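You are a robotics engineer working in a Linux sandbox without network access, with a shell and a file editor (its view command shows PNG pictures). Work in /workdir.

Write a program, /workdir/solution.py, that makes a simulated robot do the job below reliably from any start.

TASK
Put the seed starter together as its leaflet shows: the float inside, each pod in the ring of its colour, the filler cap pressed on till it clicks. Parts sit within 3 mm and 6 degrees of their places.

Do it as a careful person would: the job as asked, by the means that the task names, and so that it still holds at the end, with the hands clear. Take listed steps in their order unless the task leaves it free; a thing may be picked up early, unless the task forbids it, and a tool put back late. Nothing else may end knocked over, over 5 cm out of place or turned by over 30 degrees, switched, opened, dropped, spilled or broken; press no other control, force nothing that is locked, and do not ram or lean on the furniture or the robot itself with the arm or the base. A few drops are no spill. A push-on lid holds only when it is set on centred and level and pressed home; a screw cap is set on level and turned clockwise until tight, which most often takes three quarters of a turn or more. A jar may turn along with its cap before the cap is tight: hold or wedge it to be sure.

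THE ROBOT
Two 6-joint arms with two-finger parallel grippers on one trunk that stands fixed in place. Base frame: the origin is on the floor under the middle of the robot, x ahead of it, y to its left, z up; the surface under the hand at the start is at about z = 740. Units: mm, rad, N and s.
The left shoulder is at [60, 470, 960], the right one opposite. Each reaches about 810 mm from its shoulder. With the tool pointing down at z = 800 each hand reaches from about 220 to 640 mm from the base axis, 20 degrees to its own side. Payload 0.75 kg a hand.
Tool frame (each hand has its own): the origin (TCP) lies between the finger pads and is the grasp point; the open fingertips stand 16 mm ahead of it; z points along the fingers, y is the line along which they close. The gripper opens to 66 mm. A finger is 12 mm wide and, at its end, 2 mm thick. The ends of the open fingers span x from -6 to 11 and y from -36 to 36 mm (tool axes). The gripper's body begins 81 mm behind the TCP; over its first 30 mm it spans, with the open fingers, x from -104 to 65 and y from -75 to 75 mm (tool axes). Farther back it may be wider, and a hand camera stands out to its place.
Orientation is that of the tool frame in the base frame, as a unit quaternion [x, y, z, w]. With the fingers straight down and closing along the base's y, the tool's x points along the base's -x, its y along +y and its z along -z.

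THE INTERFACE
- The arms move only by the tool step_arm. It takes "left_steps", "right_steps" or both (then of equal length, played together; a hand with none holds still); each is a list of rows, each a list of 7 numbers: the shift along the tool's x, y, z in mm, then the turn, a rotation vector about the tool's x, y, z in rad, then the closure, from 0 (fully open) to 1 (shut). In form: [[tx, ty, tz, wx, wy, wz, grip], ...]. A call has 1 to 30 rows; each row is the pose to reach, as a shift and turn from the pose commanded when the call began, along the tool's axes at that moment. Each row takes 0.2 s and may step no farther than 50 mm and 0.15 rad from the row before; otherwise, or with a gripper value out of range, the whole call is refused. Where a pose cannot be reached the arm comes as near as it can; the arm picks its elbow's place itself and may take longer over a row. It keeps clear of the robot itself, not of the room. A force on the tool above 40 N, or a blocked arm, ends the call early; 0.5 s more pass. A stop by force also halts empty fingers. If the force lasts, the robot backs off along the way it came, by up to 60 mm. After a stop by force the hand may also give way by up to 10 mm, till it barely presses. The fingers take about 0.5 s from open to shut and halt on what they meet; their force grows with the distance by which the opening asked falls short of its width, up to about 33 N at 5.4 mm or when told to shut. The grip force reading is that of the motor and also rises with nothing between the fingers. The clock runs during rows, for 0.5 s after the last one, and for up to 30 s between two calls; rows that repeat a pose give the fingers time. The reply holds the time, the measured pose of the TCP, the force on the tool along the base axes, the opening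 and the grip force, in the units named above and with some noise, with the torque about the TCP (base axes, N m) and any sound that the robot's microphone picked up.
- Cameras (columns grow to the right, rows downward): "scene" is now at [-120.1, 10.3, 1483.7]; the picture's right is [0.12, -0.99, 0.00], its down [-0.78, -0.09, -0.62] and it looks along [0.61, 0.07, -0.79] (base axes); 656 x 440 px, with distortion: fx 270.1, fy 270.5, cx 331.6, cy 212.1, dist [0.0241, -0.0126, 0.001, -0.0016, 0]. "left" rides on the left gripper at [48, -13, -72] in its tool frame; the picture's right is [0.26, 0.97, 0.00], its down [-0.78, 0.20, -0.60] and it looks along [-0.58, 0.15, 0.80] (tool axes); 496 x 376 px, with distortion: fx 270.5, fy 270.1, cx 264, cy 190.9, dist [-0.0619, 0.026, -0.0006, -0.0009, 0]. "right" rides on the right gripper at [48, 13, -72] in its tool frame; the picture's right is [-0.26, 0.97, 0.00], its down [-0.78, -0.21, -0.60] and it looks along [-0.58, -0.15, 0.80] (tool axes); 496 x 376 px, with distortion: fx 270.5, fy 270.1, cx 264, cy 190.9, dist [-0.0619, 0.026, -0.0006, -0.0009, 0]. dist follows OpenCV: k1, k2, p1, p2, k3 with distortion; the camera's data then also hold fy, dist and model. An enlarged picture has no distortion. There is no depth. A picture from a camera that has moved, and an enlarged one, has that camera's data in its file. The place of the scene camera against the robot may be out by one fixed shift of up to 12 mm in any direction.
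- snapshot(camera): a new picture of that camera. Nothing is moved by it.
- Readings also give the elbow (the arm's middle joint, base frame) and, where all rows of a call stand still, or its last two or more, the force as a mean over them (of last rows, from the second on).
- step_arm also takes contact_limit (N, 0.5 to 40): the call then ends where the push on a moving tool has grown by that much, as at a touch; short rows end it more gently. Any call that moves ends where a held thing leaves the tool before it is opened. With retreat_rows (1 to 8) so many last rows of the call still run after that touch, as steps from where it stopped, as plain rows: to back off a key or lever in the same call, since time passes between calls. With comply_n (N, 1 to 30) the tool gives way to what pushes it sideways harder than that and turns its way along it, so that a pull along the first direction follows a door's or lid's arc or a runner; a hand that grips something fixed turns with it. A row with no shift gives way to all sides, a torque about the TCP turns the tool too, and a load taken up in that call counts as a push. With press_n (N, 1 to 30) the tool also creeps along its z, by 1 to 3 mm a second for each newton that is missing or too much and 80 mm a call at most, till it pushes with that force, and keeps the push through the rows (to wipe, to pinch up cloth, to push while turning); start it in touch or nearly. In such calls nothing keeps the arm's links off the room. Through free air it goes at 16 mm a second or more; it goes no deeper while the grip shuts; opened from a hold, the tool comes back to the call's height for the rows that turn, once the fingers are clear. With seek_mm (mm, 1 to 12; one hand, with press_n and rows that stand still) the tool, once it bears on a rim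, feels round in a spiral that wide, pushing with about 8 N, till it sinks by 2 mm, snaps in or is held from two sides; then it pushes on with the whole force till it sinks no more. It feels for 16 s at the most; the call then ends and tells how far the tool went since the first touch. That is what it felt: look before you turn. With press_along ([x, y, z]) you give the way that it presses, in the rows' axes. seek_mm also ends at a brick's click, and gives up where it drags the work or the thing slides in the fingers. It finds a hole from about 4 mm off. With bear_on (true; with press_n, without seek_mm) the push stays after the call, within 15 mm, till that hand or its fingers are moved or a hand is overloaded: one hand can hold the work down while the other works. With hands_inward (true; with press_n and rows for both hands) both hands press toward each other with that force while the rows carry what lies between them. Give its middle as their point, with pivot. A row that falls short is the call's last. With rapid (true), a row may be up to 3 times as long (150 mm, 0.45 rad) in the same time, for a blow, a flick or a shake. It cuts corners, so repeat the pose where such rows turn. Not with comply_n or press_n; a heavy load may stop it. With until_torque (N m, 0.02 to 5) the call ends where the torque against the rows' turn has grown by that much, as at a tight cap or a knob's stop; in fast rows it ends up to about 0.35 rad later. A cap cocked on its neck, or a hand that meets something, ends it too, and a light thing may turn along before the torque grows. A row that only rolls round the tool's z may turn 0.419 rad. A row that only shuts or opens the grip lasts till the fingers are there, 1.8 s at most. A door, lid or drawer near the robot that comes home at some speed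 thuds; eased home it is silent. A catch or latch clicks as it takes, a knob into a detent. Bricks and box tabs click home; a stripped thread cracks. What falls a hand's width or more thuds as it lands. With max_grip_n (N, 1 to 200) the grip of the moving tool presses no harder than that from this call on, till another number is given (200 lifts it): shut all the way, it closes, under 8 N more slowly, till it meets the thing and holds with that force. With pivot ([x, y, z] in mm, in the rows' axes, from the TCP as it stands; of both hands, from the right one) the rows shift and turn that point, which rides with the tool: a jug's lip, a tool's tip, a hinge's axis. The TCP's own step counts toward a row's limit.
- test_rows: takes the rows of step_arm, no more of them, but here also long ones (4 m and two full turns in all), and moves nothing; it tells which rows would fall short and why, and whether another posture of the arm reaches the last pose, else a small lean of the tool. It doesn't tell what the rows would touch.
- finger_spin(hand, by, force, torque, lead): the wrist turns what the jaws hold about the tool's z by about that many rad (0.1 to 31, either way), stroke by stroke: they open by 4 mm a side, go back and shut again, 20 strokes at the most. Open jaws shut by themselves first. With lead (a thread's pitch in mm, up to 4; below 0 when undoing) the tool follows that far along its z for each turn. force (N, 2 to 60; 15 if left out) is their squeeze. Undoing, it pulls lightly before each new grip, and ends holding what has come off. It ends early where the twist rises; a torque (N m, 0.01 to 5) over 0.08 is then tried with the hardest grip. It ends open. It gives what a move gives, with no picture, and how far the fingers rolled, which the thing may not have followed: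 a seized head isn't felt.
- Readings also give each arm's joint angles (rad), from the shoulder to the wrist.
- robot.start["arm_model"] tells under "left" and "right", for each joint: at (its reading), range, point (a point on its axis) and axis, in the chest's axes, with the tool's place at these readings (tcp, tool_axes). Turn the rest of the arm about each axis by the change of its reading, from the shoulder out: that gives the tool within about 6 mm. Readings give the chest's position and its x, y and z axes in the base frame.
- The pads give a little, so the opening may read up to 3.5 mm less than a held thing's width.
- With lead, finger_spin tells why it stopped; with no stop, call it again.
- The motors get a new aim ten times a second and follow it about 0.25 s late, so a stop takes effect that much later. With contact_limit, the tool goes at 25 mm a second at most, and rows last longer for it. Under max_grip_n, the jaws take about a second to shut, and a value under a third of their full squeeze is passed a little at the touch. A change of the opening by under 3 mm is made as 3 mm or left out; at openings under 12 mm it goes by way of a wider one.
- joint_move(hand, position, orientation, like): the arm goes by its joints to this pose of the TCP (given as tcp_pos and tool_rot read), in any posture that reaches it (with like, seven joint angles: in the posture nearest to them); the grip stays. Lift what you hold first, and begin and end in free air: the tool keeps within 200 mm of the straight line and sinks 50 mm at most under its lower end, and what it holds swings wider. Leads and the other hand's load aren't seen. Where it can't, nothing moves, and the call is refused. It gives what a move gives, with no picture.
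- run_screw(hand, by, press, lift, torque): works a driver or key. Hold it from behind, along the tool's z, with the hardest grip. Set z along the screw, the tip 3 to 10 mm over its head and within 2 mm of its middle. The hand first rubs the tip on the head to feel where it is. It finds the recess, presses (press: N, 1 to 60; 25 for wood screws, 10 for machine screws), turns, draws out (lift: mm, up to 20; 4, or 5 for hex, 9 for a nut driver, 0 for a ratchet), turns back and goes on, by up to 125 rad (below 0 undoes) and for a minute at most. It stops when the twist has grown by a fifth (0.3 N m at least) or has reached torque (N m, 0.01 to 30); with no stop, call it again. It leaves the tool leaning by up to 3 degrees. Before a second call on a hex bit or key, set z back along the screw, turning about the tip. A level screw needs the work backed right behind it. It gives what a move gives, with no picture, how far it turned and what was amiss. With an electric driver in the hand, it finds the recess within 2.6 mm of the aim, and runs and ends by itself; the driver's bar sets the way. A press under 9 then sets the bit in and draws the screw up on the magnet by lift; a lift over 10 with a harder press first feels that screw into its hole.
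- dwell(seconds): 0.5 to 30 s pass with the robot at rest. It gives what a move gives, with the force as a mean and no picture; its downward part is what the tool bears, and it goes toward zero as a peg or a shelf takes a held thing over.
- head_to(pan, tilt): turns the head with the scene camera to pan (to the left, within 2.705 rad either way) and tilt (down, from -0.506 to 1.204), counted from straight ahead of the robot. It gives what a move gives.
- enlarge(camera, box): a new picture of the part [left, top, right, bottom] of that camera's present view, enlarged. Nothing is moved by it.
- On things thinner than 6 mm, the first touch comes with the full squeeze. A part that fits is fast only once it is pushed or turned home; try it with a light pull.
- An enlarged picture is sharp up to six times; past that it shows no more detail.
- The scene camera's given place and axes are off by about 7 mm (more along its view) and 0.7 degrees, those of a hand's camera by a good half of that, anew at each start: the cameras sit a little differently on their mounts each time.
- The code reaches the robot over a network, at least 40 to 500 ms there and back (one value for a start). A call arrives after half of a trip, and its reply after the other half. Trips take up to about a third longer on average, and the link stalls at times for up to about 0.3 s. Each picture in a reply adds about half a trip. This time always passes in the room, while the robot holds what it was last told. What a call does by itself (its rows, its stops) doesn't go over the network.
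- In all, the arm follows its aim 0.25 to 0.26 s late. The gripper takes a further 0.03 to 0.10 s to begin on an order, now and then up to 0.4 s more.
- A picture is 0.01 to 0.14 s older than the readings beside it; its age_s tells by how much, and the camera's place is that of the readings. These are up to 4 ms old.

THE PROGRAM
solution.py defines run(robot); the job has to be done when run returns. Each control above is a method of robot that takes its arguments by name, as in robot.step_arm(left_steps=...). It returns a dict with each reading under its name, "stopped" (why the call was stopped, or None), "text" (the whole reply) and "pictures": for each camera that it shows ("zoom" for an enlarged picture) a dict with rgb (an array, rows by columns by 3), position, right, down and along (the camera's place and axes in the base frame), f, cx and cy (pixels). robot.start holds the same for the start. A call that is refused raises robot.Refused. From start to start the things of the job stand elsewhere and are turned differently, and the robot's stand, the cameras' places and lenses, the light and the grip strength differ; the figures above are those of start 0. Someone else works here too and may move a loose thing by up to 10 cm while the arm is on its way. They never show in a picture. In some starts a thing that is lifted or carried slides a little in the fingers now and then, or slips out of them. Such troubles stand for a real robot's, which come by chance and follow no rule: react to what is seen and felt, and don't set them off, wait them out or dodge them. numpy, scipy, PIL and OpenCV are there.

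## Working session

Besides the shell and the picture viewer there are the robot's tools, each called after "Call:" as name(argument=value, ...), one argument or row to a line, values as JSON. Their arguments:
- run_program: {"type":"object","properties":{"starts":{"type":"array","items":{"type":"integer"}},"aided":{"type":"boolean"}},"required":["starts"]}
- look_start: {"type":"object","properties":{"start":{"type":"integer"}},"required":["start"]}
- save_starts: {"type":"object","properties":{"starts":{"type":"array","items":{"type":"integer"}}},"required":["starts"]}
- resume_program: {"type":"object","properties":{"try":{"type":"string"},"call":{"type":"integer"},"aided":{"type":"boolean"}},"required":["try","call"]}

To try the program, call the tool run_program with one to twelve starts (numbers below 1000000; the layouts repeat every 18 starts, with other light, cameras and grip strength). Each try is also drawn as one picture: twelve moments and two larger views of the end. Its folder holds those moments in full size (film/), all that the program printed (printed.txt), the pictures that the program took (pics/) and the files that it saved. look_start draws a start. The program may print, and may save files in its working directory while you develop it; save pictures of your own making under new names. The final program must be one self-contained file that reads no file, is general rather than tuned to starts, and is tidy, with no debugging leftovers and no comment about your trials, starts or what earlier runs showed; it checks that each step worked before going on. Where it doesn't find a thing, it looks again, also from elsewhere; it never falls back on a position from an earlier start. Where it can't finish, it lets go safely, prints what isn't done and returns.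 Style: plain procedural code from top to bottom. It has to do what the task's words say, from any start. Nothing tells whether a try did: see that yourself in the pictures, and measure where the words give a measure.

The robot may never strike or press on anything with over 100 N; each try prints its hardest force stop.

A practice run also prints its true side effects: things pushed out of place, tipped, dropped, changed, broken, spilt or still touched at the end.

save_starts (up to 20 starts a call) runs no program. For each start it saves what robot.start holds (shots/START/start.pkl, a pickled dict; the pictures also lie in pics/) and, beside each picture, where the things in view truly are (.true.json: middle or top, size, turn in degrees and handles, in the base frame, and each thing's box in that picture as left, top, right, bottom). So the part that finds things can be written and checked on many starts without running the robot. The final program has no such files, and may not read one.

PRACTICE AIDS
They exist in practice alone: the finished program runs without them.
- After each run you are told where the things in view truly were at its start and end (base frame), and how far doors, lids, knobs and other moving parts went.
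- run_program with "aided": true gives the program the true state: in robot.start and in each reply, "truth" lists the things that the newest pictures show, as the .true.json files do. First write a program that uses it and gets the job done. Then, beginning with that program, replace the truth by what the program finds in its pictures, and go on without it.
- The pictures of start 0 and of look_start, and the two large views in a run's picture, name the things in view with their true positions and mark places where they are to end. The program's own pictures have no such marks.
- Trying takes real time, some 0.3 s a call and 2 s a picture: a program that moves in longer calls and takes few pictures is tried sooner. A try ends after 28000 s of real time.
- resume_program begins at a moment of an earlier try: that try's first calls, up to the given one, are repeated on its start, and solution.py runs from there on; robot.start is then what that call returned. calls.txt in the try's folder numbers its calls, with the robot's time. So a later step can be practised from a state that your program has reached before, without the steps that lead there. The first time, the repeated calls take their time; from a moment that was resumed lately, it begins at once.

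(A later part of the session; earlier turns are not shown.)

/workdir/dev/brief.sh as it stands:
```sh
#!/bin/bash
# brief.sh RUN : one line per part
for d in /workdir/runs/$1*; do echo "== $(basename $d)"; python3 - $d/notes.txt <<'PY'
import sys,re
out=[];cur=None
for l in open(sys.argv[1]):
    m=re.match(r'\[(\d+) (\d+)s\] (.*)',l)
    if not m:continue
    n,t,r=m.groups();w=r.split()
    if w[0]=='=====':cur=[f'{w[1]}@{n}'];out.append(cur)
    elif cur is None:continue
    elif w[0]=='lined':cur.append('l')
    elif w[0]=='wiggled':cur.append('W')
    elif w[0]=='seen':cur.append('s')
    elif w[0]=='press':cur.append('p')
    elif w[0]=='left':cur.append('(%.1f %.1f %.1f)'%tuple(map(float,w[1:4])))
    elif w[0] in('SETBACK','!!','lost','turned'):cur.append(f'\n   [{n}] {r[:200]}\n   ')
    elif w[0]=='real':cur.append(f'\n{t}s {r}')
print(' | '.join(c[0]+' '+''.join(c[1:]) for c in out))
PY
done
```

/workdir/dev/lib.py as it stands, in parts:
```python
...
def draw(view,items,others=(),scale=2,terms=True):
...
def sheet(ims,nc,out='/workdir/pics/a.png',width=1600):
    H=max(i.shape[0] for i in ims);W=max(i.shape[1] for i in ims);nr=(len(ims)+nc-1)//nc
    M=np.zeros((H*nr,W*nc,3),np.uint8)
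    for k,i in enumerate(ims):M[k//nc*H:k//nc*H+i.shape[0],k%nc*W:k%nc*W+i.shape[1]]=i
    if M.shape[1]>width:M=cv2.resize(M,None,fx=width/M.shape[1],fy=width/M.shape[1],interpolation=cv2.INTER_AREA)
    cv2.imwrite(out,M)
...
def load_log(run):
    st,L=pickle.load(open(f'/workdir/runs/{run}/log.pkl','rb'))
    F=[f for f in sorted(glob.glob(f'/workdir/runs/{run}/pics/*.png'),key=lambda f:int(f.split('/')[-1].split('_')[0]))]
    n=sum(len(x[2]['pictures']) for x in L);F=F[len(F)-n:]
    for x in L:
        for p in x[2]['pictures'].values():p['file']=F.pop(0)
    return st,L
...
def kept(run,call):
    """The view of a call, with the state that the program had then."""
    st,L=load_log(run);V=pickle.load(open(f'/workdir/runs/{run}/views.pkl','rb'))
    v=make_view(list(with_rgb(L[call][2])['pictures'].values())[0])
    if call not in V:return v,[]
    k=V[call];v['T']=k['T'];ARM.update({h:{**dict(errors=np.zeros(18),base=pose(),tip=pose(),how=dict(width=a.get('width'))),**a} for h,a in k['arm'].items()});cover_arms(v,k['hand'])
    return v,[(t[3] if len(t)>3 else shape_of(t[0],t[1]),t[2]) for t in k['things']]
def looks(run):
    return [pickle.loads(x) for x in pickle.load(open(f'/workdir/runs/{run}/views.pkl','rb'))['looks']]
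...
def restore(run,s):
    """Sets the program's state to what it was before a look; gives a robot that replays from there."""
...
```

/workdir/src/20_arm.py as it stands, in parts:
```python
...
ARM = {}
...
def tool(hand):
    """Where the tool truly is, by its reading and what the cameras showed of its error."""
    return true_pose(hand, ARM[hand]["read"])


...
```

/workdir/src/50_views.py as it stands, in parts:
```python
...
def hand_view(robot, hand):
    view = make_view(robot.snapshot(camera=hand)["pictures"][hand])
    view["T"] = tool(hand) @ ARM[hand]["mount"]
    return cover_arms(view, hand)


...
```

View /workdir/pics/a.png

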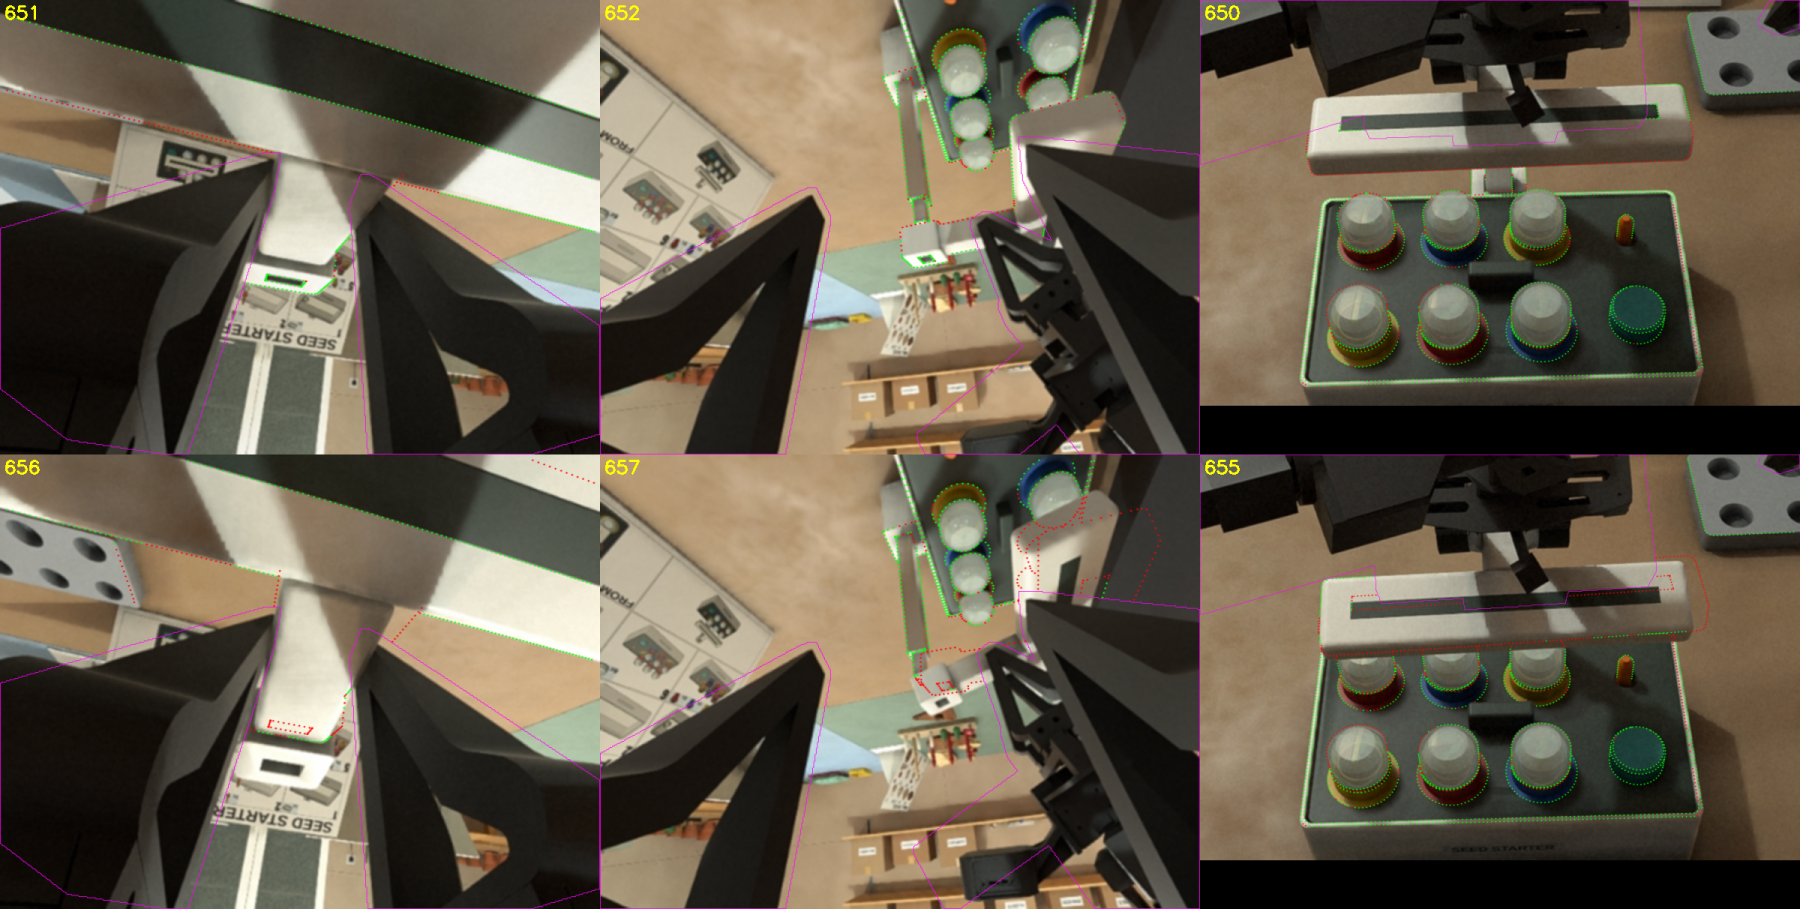

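```bash
cd /workdir && dev/brief.sh 021 | grep -oE "(post|lamp)@[0-9]+ [^|]*|^==.*" ; for s in 22 28 29; do sed -n '/===== lamp/,$p' runs/021_start$s/notes.txt | grep -E "lined|enter|wiggled|down|seen|left " | cut -c1-120; done
cat > /tmp/t1.py <<'EOF'
exec(open('/workdir/dev/lib.py').read())
run='021_start26';Ls=looks(run);ims=[]
for call in (481,486):
    s=min(Ls,key=lambda s:abs(s['call']-call));r,hand,(thing,base)=restore(run,s)
    if call==481:hold=ARM[hand]['hold']
    r.i+=1;view=hand_view(r,hand);T=tool(hand)@hold
    im=draw(view,[(thing['shape'],T)],scale=4);ims.append(im[300:1100,600:1500])
s=min(Ls,key=lambda s:abs(s['call']-478));r,hand,(thing,)=restore(run,s)
v,items=kept(run,478);ims.append(draw(v,items,scale=4)[300:1100,600:1500])
ims.append(draw(v,[],scale=4)[300:1100,600:1500])
sheet(ims,2)
EOF
python3 /tmp/t1.py
```

```text
== 021_start22
post@611 lls(0.4 -0.0 0.7) 
lamp@662 ls(0.4 -1.1 1.4)
== 021_start26
== 021_start27
== 021_start28
post@588 llls(0.8 0.4 0.8) 
lamp@645 ls(0.6 -0.8 2.0)
== 021_start29
post@590 llWs(0.5 0.9 0.2) 
lamp@641 ls(0.4 -3.7 2.0)
== 021_start30
post@585 lWs(1.3 0.5 1.1) 
lamp@627 lWsss
lamp@679 lllsss
lamp@726  
lamp@742 
lamp@751 
lamp@772 
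[662 765s] plan lamp [660.0 377.8 739.3] 5.71 left 0 30.00
[662 765s] travel left [677.2 372.5 814.2] height 814.20 spare 0 (254 34)
[671 781s] travel left [363.9 14.9 1033.5] height 1054.99 spare 0 (21 25)
[680 791s] lined [0.7 0.5 1.4 0.0 -0.2 0.2]
[681 794s] enter (1.26 13.33 0.67) [-2.4 5.9 -2.4]
[684 794s] entered (0.57 12.32 0.79)
[685 797s] down (3.99 -3.49 1.55) [5.4 -8.0 5.3]
[688 797s] seen 0.84 -0.69 0.46
[694 803s] left 0.36 -1.10 1.39 [-0.3 1.0 -3.1 -0.6 -1.1 -0.6]
[694 803s] travel left [457.2 473.4 1046.0] height 1033.73 spare 0 (35 254)
[645 715s] plan lamp [653.6 345.3 738.7] 5.49 left 0 30.00
[645 715s] travel left [671.5 344.7 813.6] height 813.61 spare 0 (262 34)
[655 731s] travel left [363.1 18.1 1034.0] height 1052.84 spare 0 (17 25)
[664 740s] lined [-0.5 -0.1 2.2 0.0 0.0 0.3]
[665 743s] enter (0.23 15.11 0.41) [0.4 -0.2 0.6]
[668 743s] entered (0.49 14.96 0.30)
[669 746s] down (2.87 -2.97 1.65) [-0.3 -1.7 12.2]
[672 746s] seen 0.62 -0.50 1.10
[678 752s] left 0.57 -0.80 2.03 [-0.5 2.1 -3.4 -0.6 -1.4 -1.3]
[678 752s] travel left [470.8 465.9 1045.0] height 1031.29 spare 0 (33 262)
[641 788s] plan lamp [552.6 326.9 738.9] 6.09 left 0 30.00
[641 788s] travel left [570.4 327.4 813.8] height 813.80 spare 0 (254 34)
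[650 804s] travel left [363.5 22.9 1034.0] height 1059.73 spare 0 (24 25)
[659 814s] lined [0.2 0.3 1.3 -0.8 -0.1 1.2]
[660 817s] enter (0.34 15.58 0.44) [0.4 -1.8 0.6]
[663 817s] entered (0.68 16.22 0.18)
[664 820s] down (4.57 -3.43 1.99) [-0.9 -0.8 7.2]
[667 820s] seen 0.81 -0.49 1.08
[673 826s] left 0.36 -3.70 2.00 [-0.2 1.0 -6.3 -1.2 -1.4 -0.7]
[673 826s] travel left [459.9 473.0 1045.0] height 1028.34 spare 0 (31 253)
```

View /workdir/pics/a.png

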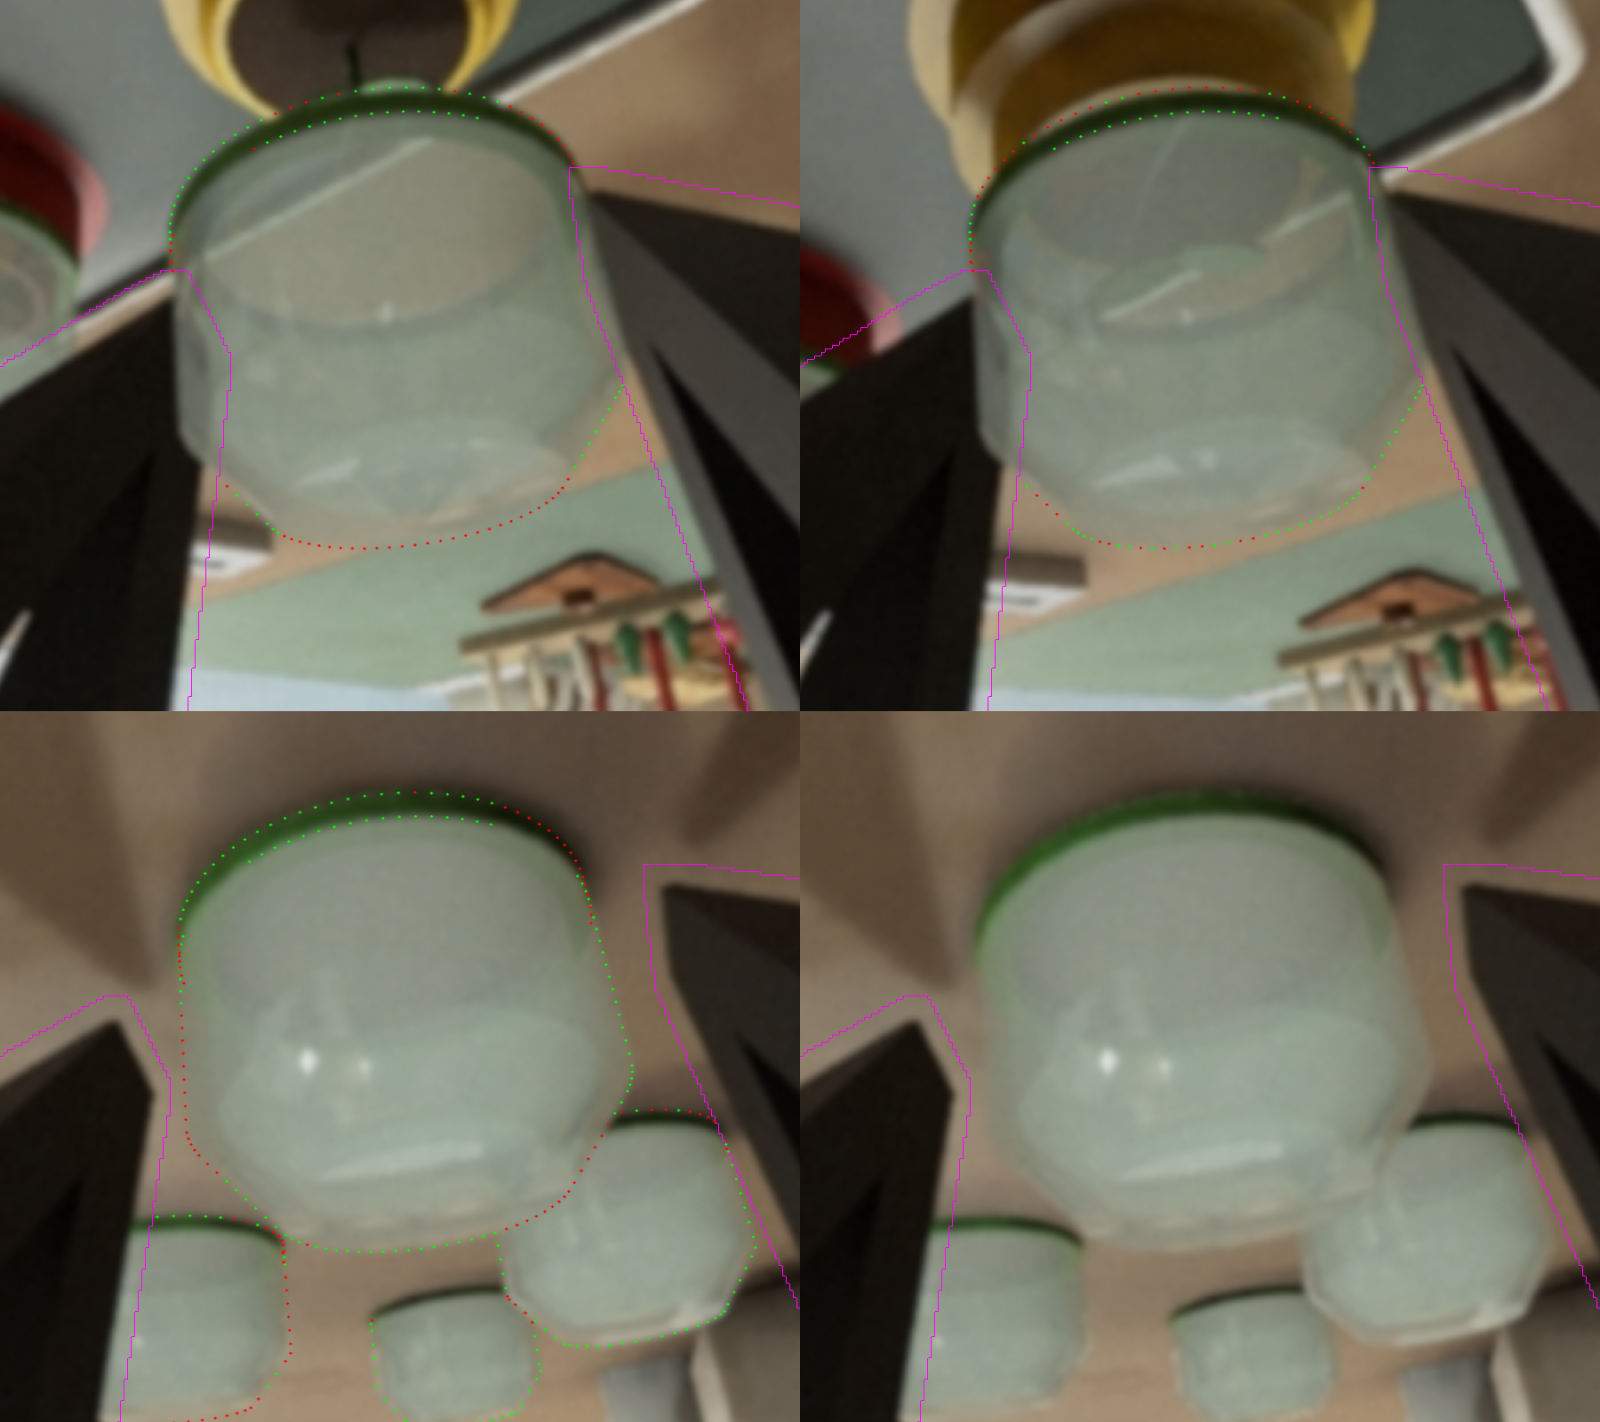

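```bash
cd /workdir && sed -n '/^\[229 /,/^\[376 /p' runs/021_start27/notes.txt | grep -E "=====|plan|look_at|shut|SETB|found|lost|slides|lined|seen|left " | cut -c1-200 | sed 's/stopped in row.*//'
```

```text
[229 287s] ===== pod
[229 287s] plan red pod [584.7 -221.1 746.5] 3.89 right 0 35.00
[231 293s] look_at red pod [-1.2 -0.4 0.6 -0.1 0.4 0.2] [-0.5 0.7 0.2 0.2 -0.1 0.0] ((0.70 115) (0.77 315))
[233 296s] look_at red pod [-0.6 -0.4 0.1 -0.2 0.2 0.1] [-0.5 -0.3 0.3 -0.0 0.0 0.0] ((0.77 157) (0.67 212))
[235 299s] look_at red pod [0.0 -0.2 -0.2 -0.2 -0.0 -0.0] [0.0 -0.2 -0.2 -0.2 -0.0 -0.0] ((0.80 200) (0.74 188))
[238 303s] shut red pod 43.00 12.30
[240 308s] !! step_arm 
[240 308s] SETBACK the right arm was stopped: 
[249 313s] ===== pod
[249 313s] plan red pod [649.0 -291.6 747.1] 3.88 right 0 35.00
[251 319s] look_at red pod [-0.0 -0.0 -0.0 0.0 0.0 -0.0] [0.8 -0.2 -0.5 0.0 -0.3 -0.0] ((0.79 127) (0.82 361))
[253 321s] look_at red pod [0.1 -0.0 0.1 -0.0 -0.1 0.0] [0.3 -0.0 0.1 -0.0 -0.2 0.0] ((0.81 161) (0.79 312))
[255 323s] look_at red pod [0.1 -0.1 0.2 -0.0 -0.1 -0.1] [-0.1 -0.1 0.3 -0.0 -0.1 0.0] ((0.79 188) (0.77 184))
[258 327s] shut red pod 43.00 11.70
[262 334s]   slides (121 97 25 22 12 22 47 32 96 95)
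[265 336s]   slides (122 97 29 24 13 22 30 35 70 97)
[265 336s] lined [0.9 0.6 -0.8 -0.5 -0.2 -0.4]
[269 341s]   slides (95)
[269 341s] seen 0.53 0.14 0.53
[274 346s] left 2.02 -0.32 1.74 [-0.4 2.3 -0.3 1.7 -0.2 0.6]
[281 354s] ===== pod
[281 354s] plan yellow pod [580.3 -289.5 747.1] 5.10 right 0 35.00
[283 362s] look_at yellow pod [-0.0 0.1 0.0 0.0 0.0 -0.0] [0.3 0.5 0.1 0.2 -0.2 0.0] ((0.80 129) (0.77 388))
[285 363s] look_at yellow pod [0.1 0.0 -0.1 -0.0 -0.0 0.0] [0.3 0.1 -0.3 -0.0 -0.1 -0.0] ((0.80 162) (0.73 359))
[287 365s] look_at yellow pod [-0.1 0.0 0.0 0.0 0.0 0.0] [-0.2 0.2 -0.1 0.1 0.1 0.0] ((0.69 168) (0.67 277))
[288 369s] shut yellow pod 42.40 13.20
[293 379s]   slides (81 66 17 11 9 10 32 17 34 66)
[296 381s]   slides (91 72 16 11 11 9 38 13 39 72)
[296 381s] lined [0.9 0.0 1.0 -0.3 0.3 -0.1]
[300 386s]   slides (97)
[300 386s] seen 1.73 1.11 2.28
[305 392s] left 2.23 -1.34 0.97 [0.3 2.4 -1.3 1.0 -0.0 -0.6]
[312 399s] ===== pod
[312 399s] plan blue pod [579.0 -357.5 747.7] 4.75 right 0 40.00
[314 407s] look_at blue pod [0.1 -0.0 -0.1 0.0 -0.0 0.0] [0.0 0.4 -0.4 0.1 0.1 0.0] ((0.82 134) (0.67 310))
[316 408s] look_at blue pod [0.2 -0.1 0.1 -0.1 0.1 0.1] [0.2 0.8 -0.1 0.3 0.2 0.0] ((0.80 162) (0.63 274))
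[320 413s] look_at blue pod [0.5 0.1 0.2 0.3 -0.0 -0.0] [2.1 15.3 0.3 -0.0 -0.1 0.0] ((0.74 160) (0.48 201))
[326 423s] shut blue pod 0.00 13.80
[326 423s] SETBACK the fingers missed the blue pod
[334 430s] lost tray 0.51
[334 430s] lost yellow pod 0.03
[334 430s] lost blue pod 0.04
[334 430s] lost blue pod 0.02
[334 430s] found tray [613.0 -275.5 740.6] 2.32 0.95 83 0.69
[334 430s] found yellow pod [644.4 -179.8 746.9] 2.32 0.88 45 0.61
[334 430s] found blue pod [649.0 -315.9 747.7] 2.32 0.80 38 0.55
[334 430s] found blue pod [581.8 -318.4 747.9] 2.32 0.76 39 0.50
[334 430s] ===== pod
[334 430s] plan blue pod [581.8 -318.4 747.9] 4.74 right 0 40.00
[336 438s] look_at blue pod [0.0 -0.0 -0.2 0.0 -0.0 0.0] [0.4 0.4 -0.5 0.2 -0.3 0.0] ((0.82 135) (0.83 355))
[338 440s] look_at blue pod [-0.1 -0.0 0.1 -0.0 -0.0 -0.0] [-0.1 0.3 -0.0 0.2 -0.1 -0.0] ((0.79 166) (0.79 299))
[341 443s] look_at blue pod [0.1 -1.8 0.4 -0.2 -0.2 0.1] [-0.2 -1.3 0.3 0.0 0.2 0.0] ((0.72 165) (0.55 164))
[347 450s] shut blue pod 41.60 12.20
[352 462s]   slides (-18 2 1 39 -13 0 57 3 6 5)
[357 467s]   slides (78 63 15 17 16 6 47 13 40 63)
[357 467s] lined [-1.1 -0.6 1.3 0.3 0.4 0.3]
[361 474s]   slides (52 62 7 16 17 5 8 14 40 62)
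[361 474s] seen 4.42 1.92 6.73
[364 479s]   slides (93)
[364 479s] seen 0.63 -0.21 1.11
[369 484s] left 1.10 -0.57 1.07 [0.4 -1.2 -0.6 -0.7 -0.8 -1.5]
```

View /workdir/runs/021_start27/film.png

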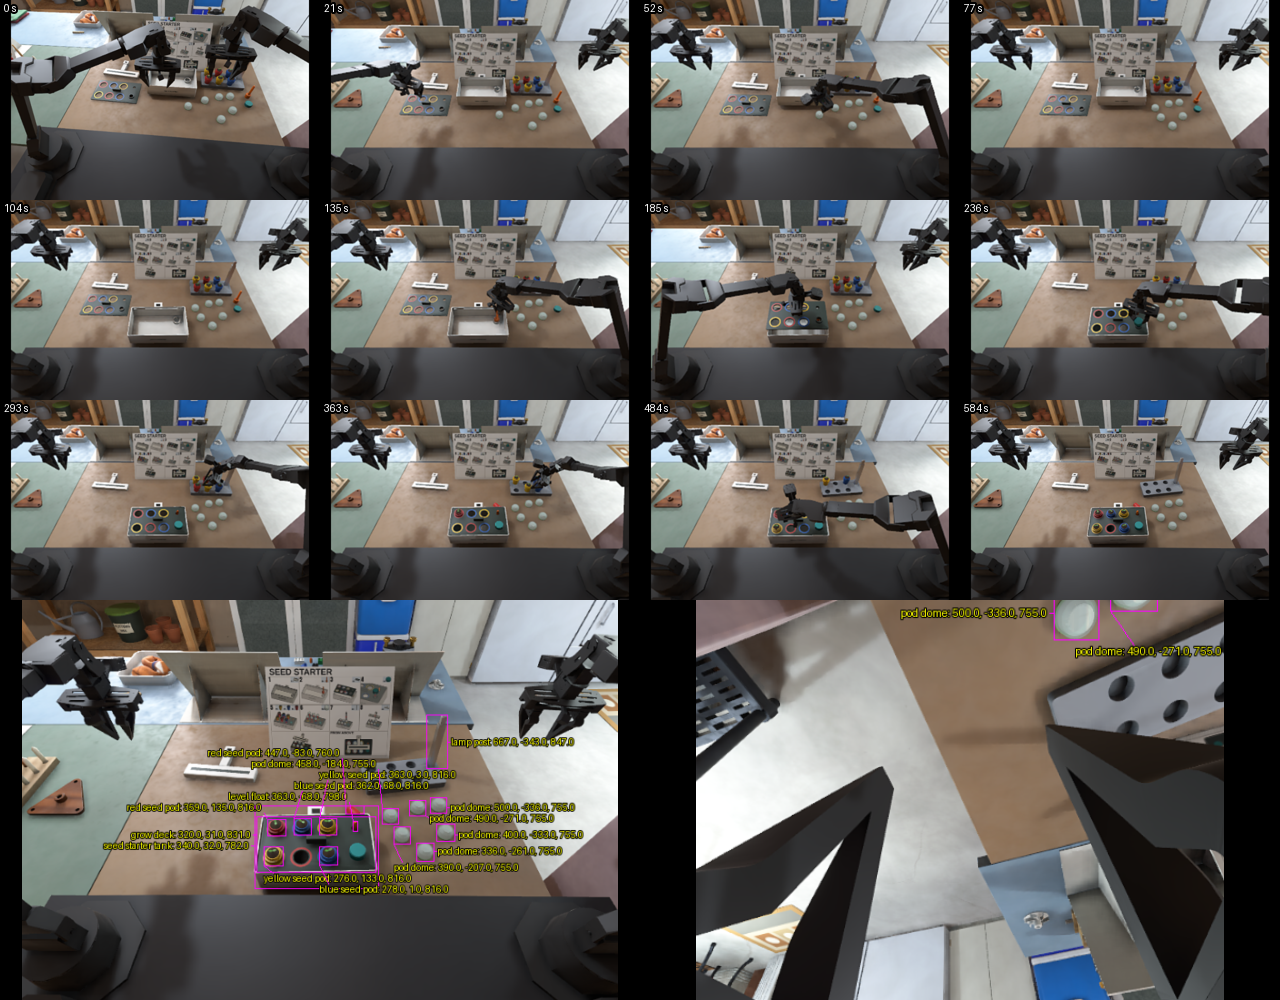

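```bash
cd /workdir && grep -E "found|level|rings" runs/021_start27/notes.txt | cut -c1-150 | head -30; grep -h "found post" runs/0{19,20,21}*/notes.txt | cut -c1-120; sed -n '/^\[104 /,/^\[128 /p' runs/021_start27/notes.txt | grep -E "plan|shut|travel|SETB|lost|found|look_at" | cut -c1-170
```

```text
[18 13s] found tank [556.7 -0.6 732.8] -0.88 0.76 407 0.55
[18 13s] found deck [482.2 334.3 732.1] -2.42 0.86 436 0.59
[20 13s] level [0.0 0.0 7.1 0.3 -0.1 0.0]
[20 13s] rings (red blue yellow yellow red blue)
[20 13s] found tray [613.5 -316.8 740.6] -2.46 0.96 80 0.65
[20 13s] found post [661.0 -4.9 778.6] -1.18 0.52 43 0.26
[20 13s] found lamp [634.0 347.2 739.7] -6.39 0.94 224 0.74
[20 13s] found float [501.1 -453.8 740.1] 0.00 1.00 47 0.70
[20 13s] found cap [442.7 -445.5 740.0] -0.02 0.87 27 0.55
[20 13s] found red pod [584.6 -221.2 746.8] -2.46 0.92 48 0.66
[20 13s] found yellow pod [652.5 -223.5 746.8] -2.46 0.86 43 0.62
[20 13s] found blue pod [578.8 -356.6 748.0] -2.46 0.78 40 0.52
[20 13s] found red pod [649.8 -291.5 747.4] -2.46 0.73 36 0.52
[20 13s] found yellow pod [581.3 -288.7 747.4] -2.46 0.94 48 0.70
[20 13s] found blue pod [646.3 -359.3 747.8] -2.46 0.75 33 0.54
[20 13s] found dome [400.5 -98.2 740.0] -0.00 1.00 36 0.70
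[20 13s] found dome [391.1 -344.7 740.1] -0.00 1.00 39 0.69
[20 13s] found dome [450.0 -196.6 740.1] -0.00 1.00 39 0.74
[20 13s] found dome [327.8 -272.3 740.0] -0.01 1.00 36 0.68
[20 13s] found dome [481.3 -283.5 740.0] 0.00 1.00 37 0.69
[20 13s] found dome [491.0 -349.3 740.0] -0.00 1.00 37 0.69
[121 164s] found deck [485.0 340.1 740.2] -2.12 0.88 452 0.61
[334 430s] found tray [613.0 -275.5 740.6] 2.32 0.95 83 0.69
[334 430s] found yellow pod [644.4 -179.8 746.9] 2.32 0.88 45 0.61
[334 430s] found blue pod [649.0 -315.9 747.7] 2.32 0.80 38 0.55
[334 430s] found blue pod [581.8 -318.4 747.9] 2.32 0.76 39 0.50
[376 492s] found tray [613.4 -254.7 740.6] 4.97 0.94 83 0.68
[376 492s] found yellow pod [640.2 -157.8 746.9] 4.97 0.88 45 0.63
[376 492s] found blue pod [651.0 -293.4 747.8] 4.97 0.82 40 0.56
[20 14s] found post [658.2 -395.4 745.9] -0.65 0.92 102 0.50
[20 13s] found post [635.3 -434.3 745.7] -2.18 0.93 102 0.56
[20 13s] found post [635.3 -434.3 745.7] -2.02 0.92 101 0.56
[20 11s] found post [646.3 -421.2 745.6] 1.49 0.95 105 0.57
[20 14s] found post [647.0 -371.9 745.1] -0.07 0.92 102 0.53
[20 13s] found post [655.4 -401.6 745.4] 2.99 0.95 105 0.52
[20 13s] found post [635.5 -434.3 745.7] -2.13 0.92 102 0.56
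[20 14s] found post [660.3 -410.4 745.3] 3.13 0.90 100 0.51
[20 13s] found post [661.0 -4.9 778.6] -1.18 0.52 43 0.26
[20 12s] found post [651.2 -414.3 745.7] 2.59 0.89 98 0.50
[20 13s] found post [658.6 -407.8 745.7] 5.47 0.94 104 0.55
[20 12s] found post [663.7 -410.1 745.5] 3.15 0.89 89 0.50
[104 145s] plan deck [483.5 338.1 741.1] 9.08 left 0 5.00
[104 145s] travel left [483.8 341.2 828.1] height 828.12 spare 0 (258 41)
[106 151s] look_at deck [1.4 0.2 -1.0 0.1 0.1 -0.1] [1.5 0.2 -1.0 0.1 0.2 -0.1] ((0.92 435) (0.98 55))
[108 153s] look_at deck [0.5 -0.1 -0.2 0.0 0.1 0.0] [0.5 -0.1 -0.2 0.0 0.1 0.0] ((0.90 456) (1.00 16))
[110 155s] look_at deck [0.1 -0.0 0.0 -0.0 -0.0 0.0] [0.1 -0.0 0.1 -0.0 -0.0 0.0] ((0.91 433) (1.00 4))
[111 156s] shut deck 13.60 32.70
[112 159s] SETBACK the left arm was stopped: stopped in row 4 (left hand): the held thing left the tool; the commanded pose is now the measured one
[114 161s] travel left [465.4 458.3 1046.0] height 800.00 spare 0 (41 258)
[121 164s] found deck [485.0 340.1 740.2] -2.12 0.88 452 0.61
[121 164s] plan deck [485.0 340.1 740.2] 9.10 left 0 5.00
[121 164s] travel left [485.2 343.0 827.2] height 827.19 spare 0 (258 41)
[123 172s] look_at deck [0.9 -0.2 -0.7 -0.1 0.1 -0.3] [1.0 -0.2 -0.7 -0.1 0.1 -0.3] ((0.92 431) (1.00 60))
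[125 173s] look_at deck [0.5 -0.1 -0.1 -0.0 0.1 0.1] [0.5 -0.1 -0.1 -0.0 0.0 0.1] ((0.91 457) (1.00 16))
[127 175s] look_at deck [0.1 -0.0 0.1 -0.0 -0.0 0.0] [0.1 -0.0 0.1 -0.0 -0.0 0.0] ((0.90 428) (1.00 4))
[128 177s] shut deck 13.60 32.90
```

```bash
cd /workdir && grep -E "^\[(21[6-9]|22[0-2]) " runs/021_start28/notes.txt | grep -E "observe|seen|locate" | cut -c1-260;  grep -E "^\[(30[7-9]|31[0-3]) " runs/021_start29/notes.txt | grep -E "observe|seen|locate"| cut -c1-260; grep -E "^\[(33[0-7]) " runs/021_start30/notes.txt | grep -E "observe|seen|locate"| cut -c1-260
cat > /tmp/t1.py <<'EOF'
exec(open('/workdir/dev/lib.py').read())
ims=[]
for run,c in (('021_start28',221),('021_start29',312),('021_start30',336)):
    for k in (c,c-1):
        v,items=kept(run,k);im=draw(v,items,scale=2);ims.append(cv2.resize(im,(800,int(800*im.shape[0]/im.shape[1])),interpolation=cv2.INTER_AREA))
sheet(ims[::2]+ims[1::2],3,width=1900)
EOF
python3 /tmp/t1.py
```

```text
[217 245s] locate 1 [2.3 0.6] [-0.4 -0.5 -1.9 -0.3 0.0 -0.0] 0.79 386
[217 245s] observe [-0.1 0.1 -0.1 -0.0 -0.0 0.0] [0.0 -0.0 -0.0 -0.0 -0.0 0.0] [-0.3 0.0 -0.0 -0.0 0.0 0.0] ((1.00 119) (0.00 0) (0.76 115) (0.88 95) (0.94 188) (0.00 0))
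[217 245s] seen 1.37 -0.40 0.46
[222 249s] locate 1 [2.3 0.6] [0.5 -2.9 0.0 -0.1 0.1 -0.1] 0.78 525
[222 249s] observe [0.1 -0.0 0.1 0.0 -0.0 -0.1] [-0.6 -1.0 -2.7 -0.1 3.7 0.0] [0.2 -0.1 0.0 -0.0 0.0 -0.0] ((0.22 21) (0.00 0) (0.93 198) (0.98 105) (0.92 185) (0.00 0))
[222 249s] SETBACK the yellow pod is not seen where it should be
[308 381s] locate 8 [2.3 0.6] [0.4 -0.8 1.2 -0.4 0.6 -0.0] 0.75 307
[308 381s] observe [0.3 0.5 -0.9 0.2 -0.2 -0.0] [0.1 -0.0 0.0 -0.0 -0.0 0.0] [0.7 -1.5 -0.6 -0.0 0.0 -0.4] ((0.96 117) (0.98 44) (0.55 98) (0.92 591) (0.73 170) (0.82 653))
[308 381s] seen 1.31 0.11 1.12
[313 387s] locate 1 [2.3 0.6] [0.1 0.1 -0.6 0.5 -0.2 -0.0] 0.77 532
[313 387s] observe [-0.0 0.3 0.1 -0.2 0.1 0.2] [0.5 4.2 -8.2 -1.2 0.1 0.0] [-0.1 0.8 0.0 -0.0 0.0 0.2] ((0.30 27) (0.93 83) (0.60 130) (0.95 730) (0.73 257) (0.83 680))
[332 375s] locate 8 [2.3 0.6] [0.2 0.2 1.0 -0.7 0.9 0.1] 0.70 111
[332 375s] observe [-0.9 0.4 0.0 -0.1 -0.1 0.0] [0.0 0.0 0.0 0.0 -0.0 0.0] [-1.2 0.4 0.1 -0.0 -0.1 -0.0] ((1.00 117) (0.00 0) (0.61 45) (0.97 439) (0.69 44) (0.94 499))
[332 375s] seen 1.42 0.59 0.59
[337 381s] locate 1 [2.3 0.6] [0.4 -0.8 -0.8 0.6 -0.8 -0.4] 0.81 562
[337 381s] observe [0.2 0.1 -0.2 -0.1 0.4 -0.2] [0.5 -0.2 3.3 -1.7 -2.7 0.0] [0.9 -0.1 -0.0 0.0 0.0 -0.0] ((0.35 31) (0.00 0) (0.80 219) (0.97 427) (0.75 194) (0.91 388))
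[337 381s] SETBACK the yellow pod is not seen where it should be
```

View /workdir/pics/a.png

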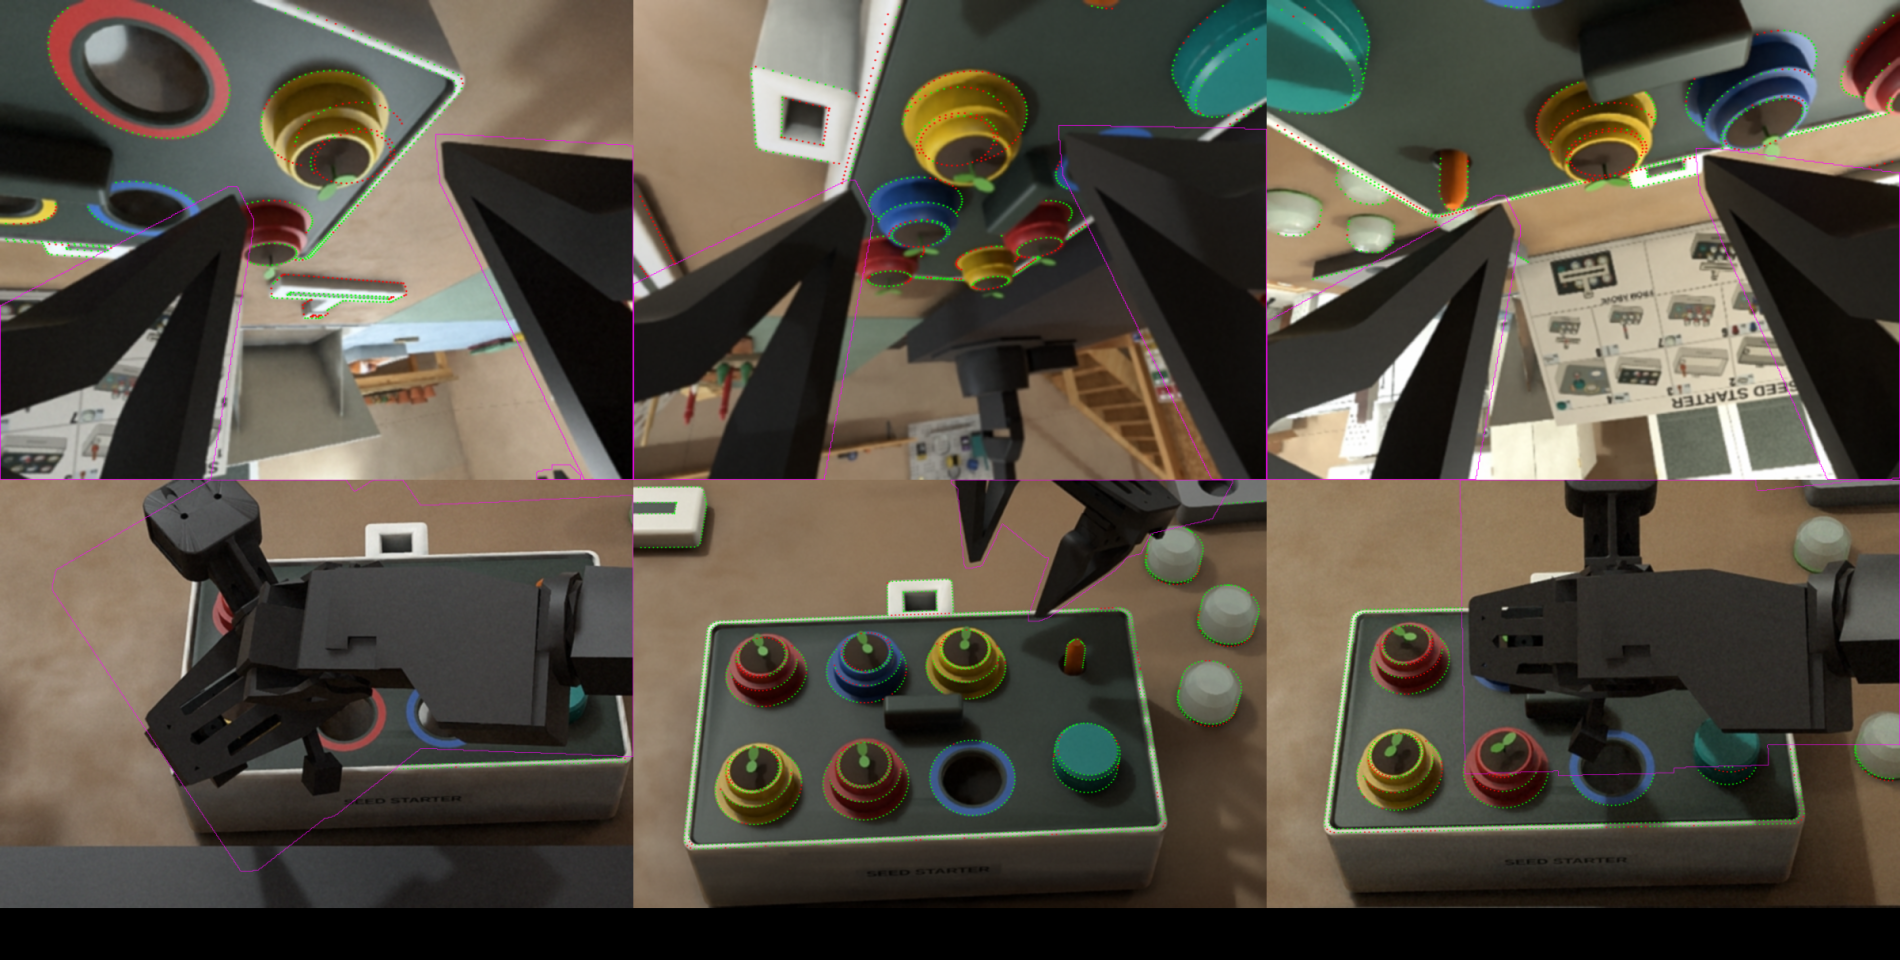

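```bash
cd /workdir && sed -n '/^\[726 /,/^\[790 /p' runs/021_start30/notes.txt | grep -vE "assembly|seated|state|slides|locate" | cut -c1-170 | sed 's/((.*//' | head -70; cat > /tmp/t1.py <<'EOF'
exec(open('/workdir/dev/lib.py').read())
st,L=load_log('021_start30')
for k in range(757,766):
    n,a,r=L[k];print(k,n,len(a.get('left_steps',[])),r.get('left_joint angles'),r.get('left_tcp_pos'),r.get('left_contact_force'),r.get('left_finger_gap'))
print([ (j['range']) for j in st['arm_model']['left']['joints']] if 'joints' in st['arm_model']['left'] else st['arm_model']['left'])
EOF
python3 /tmp/t1.py | cut -c1-400
```

```text
[726 838s] ===== lamp
[726 838s] travel left [675.9 363.2 797.8] height 797.79 spare 0 (221 30)
[729 844s]   settle [-5.4 -2.6 -6.4 0.1 0.9 0.1]
[730 845s]   settle [2.4 0.6 2.5 0.6 -0.5 1.3]
[731 846s]   settle [1.7 0.8 3.1 0.5 -0.6 1.3]
[732 847s]   settle [-0.5 -0.6 -0.1 -0.1 -0.6 1.1]
[735 851s] travel left [471.6 469.6 1045.1] height 818.10 spare 0 (40 262)
[742 854s] ===== lamp
[742 854s] plan lamp [629.3 360.8 738.1] 6.28 left 0 30.00
[742 854s] travel left [646.8 362.2 813.1] height 813.12 spare 0 (261 34)
[744 859s] look_at lamp [2.1 0.3 1.4 0.1 -0.1 -0.1] [-5.5 -0.2 -0.2 -0.1 -0.0 1.5] 
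[744 859s] SETBACK the lamp is not where it was
[744 859s] travel left [471.6 469.6 1045.1] height 816.03 spare 0 (37 262)
[751 862s] lost lamp 0.03
[751 862s] found lamp [695.1 345.1 739.7] 5.77 0.94 217 0.74
[751 862s] ===== lamp
[751 862s] plan lamp [695.1 345.1 739.7] 4.46 left 1 40.00
[751 862s] travel left [694.1 345.2 808.1] height 808.12 spare 0 (262 27)
[753 868s] look_at lamp [0.0 -0.0 -0.0 -0.0 -0.0 -0.0] [-0.0 -0.1 0.0 0.0 0.0 0.0] 
[755 870s] look_at lamp [-0.0 0.0 0.0 0.0 0.0 0.0] [0.0 0.0 -0.0 -0.0 -0.0 -0.0] 
[755 870s]   settle [0.2 0.1 1.3 0.0 -0.2 -0.2]
[757 871s] look_at lamp [-0.5 -0.1 1.0 0.0 0.3 0.0] [1.9 0.7 -0.3 -0.0 -0.2 -0.2] 
[757 871s]   settle [11.1 -0.2 -15.6 0.5 3.0 0.3]
[758 872s]   settle [-5.1 1.0 -15.6 0.2 3.8 -0.1]
[759 873s]   settle [-5.3 1.0 -15.7 0.1 3.8 -0.1]
[760 874s]   settle [-5.2 0.7 -15.8 0.2 3.7 -0.2]
[761 875s] !! step_arm None (left hand out of reach, approached as far as the arm can: row 1 (row 1: joint 2 at its end (1 is at the shoulder); short by 8.0 mm and 0.017 
[761 875s]   settle [-5.2 0.7 -15.7 0.2 3.7 -0.1]
[762 876s] !! step_arm None (left hand out of reach, approached as far as the arm can: row 1 (row 1: joint 2 at its end (1 is at the shoulder); short by 8.0 mm and 0.017 
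[762 876s]   settle [-5.3 0.3 -15.2 0.4 4.0 0.2]
[763 876s] !! step_arm stopped in row 1 (left hand): the force on the tool passed its limit at 43 N (the readings are from after the stop); the commanded pose is now the 
[763 876s] SETBACK the left arm was stopped: stopped in row 1 (left hand): the force on the tool passed its limit at 43 N (the readings are from after the stop); the comm
[765 878s] travel left [455.7 474.1 1042.2] height 779.64 spare 0 (0 249)
[772 882s] lost lamp 0.19
[772 882s] found lamp [732.0 338.8 739.7] 4.09 0.93 209 0.73
[772 882s] ===== lamp
[772 882s] plan lamp [732.0 338.8 739.7] 2.63 left 1 50.00
[772 882s] travel left [721.6 338.3 799.8] height 799.77 spare 0 (250 20)
[774 889s] look_at lamp [0.0 -0.0 0.0 -0.0 -0.0 -0.0] [-0.0 -0.0 -0.0 0.0 0.0 0.0] 
[776 890s] look_at lamp [-0.0 -0.0 0.1 -0.0 0.0 -0.0] [0.1 0.0 -0.0 0.0 -0.0 0.0] 
[776 890s]   settle [2.2 -1.1 -1.9 -0.1 -0.2 0.1]
[777 891s]   settle [-2.0 -0.5 -1.8 -0.1 0.1 0.1]
[779 892s] look_at lamp [-0.1 0.2 -0.1 -0.1 0.3 -0.1] [-0.2 -1.3 0.1 0.1 -0.3 0.6] 
[779 892s]   settle [-0.9 -1.0 -11.0 0.4 1.7 1.6]
[780 894s]   settle [-4.5 -0.3 -11.4 0.3 3.1 1.8]
[781 894s]   settle [-4.4 -0.5 -11.6 0.4 2.8 2.2]
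[782 895s] !! step_arm None (left hand out of reach, approached as far as the arm can: row 1 (row 1: joint 2 at its end (1 is at the shoulder); short by 9.0 mm and 0.017 
[782 895s]   settle [-4.4 -0.4 -11.5 0.4 2.8 2.2]
[783 896s]   settle [-3.6 -0.9 -11.7 0.7 2.5 2.4]
[784 897s] !! step_arm None (left hand out of reach, approached as far as the arm can: row 1 (row 1: joint 2 at its end (1 is at the shoulder); short by 13.0 mm and 0.017
[784 897s]   settle [-3.5 -1.0 -11.6 0.7 2.4 2.3]
[785 898s] shut lamp 27.30 31.70
[786 900s] travel right [388.7 -159.6 1067.2] height 1052.42 spare 0 (261 173)
[787 904s] travel left [354.6 19.7 1043.2] height 1053.66 spare 0 (39 25)
757 step_arm 1 [0.22, 1.155, 0.0, 0.747, -0.356, 0.62, 0.588] [752.9, 356.4, 774.2] [-13.1, 2.4, 19.4] 48.3
758 step_arm 1 [0.22, 1.157, 0.0, 0.74, -0.356, 0.625, 0.586] [753.1, 356.4, 774.3] [-6.3, 0.6, 20.6] 48.3
759 step_arm 1 [0.22, 1.157, 0.0, 0.742, -0.353, 0.625, 0.585] [753.0, 356.6, 774.4] [-1.1, 0.5, 25.4] 48.3
760 step_arm 1 [0.218, 1.155, 0.0, 0.742, -0.349, 0.625, 0.579] [753.0, 356.7, 774.3] [-1.5, -0.9, 29.6] 48.3
761 step_arm 1 [0.218, 1.152, 0.0, 0.752, -0.349, 0.611, 0.579] [753.1, 357.2, 773.8] [9.3, -4.4, 36.2] 48.3
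762 step_arm 3 [0.216, 1.154, 0.0, 0.75, -0.346, 0.607, 0.567] [753.9, 357.1, 774.1] [4.6, -1.2, 1.3] 11.9
763 joint_move 0 [0.216, 1.15, 0.0, 0.752, -0.342, 0.613, 0.564] [752.7, 357.3, 774.2] [7.9, -2.7, 2.4] 12.2
764 step_arm 1 [0.215, 1.15, 0.0, 0.756, -0.344, 0.613, 0.565] [752.8, 358.7, 774.1] [10.9, -2.5, 3.2] 28.1
765 step_arm 17 [-0.005, 0.019, 0.0, 1.606, 0.012, 1.386, 0.0] [450.7, 470.0, 1044.6] [7.1, -0.3, 2.6] 28.1
{'at': [0.90583, 0.28239, 0.0, 1.3652, 0.00035, 1.51233, 0.90181], 'range': [[-3.05433, 3.05433], [-1.81514, 1.22173], [0.0, 0.0], [0.03491, 3.10669], [-3.05433, 3.05433], [-1.8326, 2.19911], [-3.05433, 3.05433]], 'point': [[60.0, 470.0, -48.0], [60.0, 470.0, 0.0], [60.0, 470.0, 0.0], [146.9, 359.2, 271.5], [269.9, 202.3, 256.1], [331.5, 123.8, 248.5], [330.2, 125.3, 143.7]], 'axis': [[0.0, 0.0, -
```

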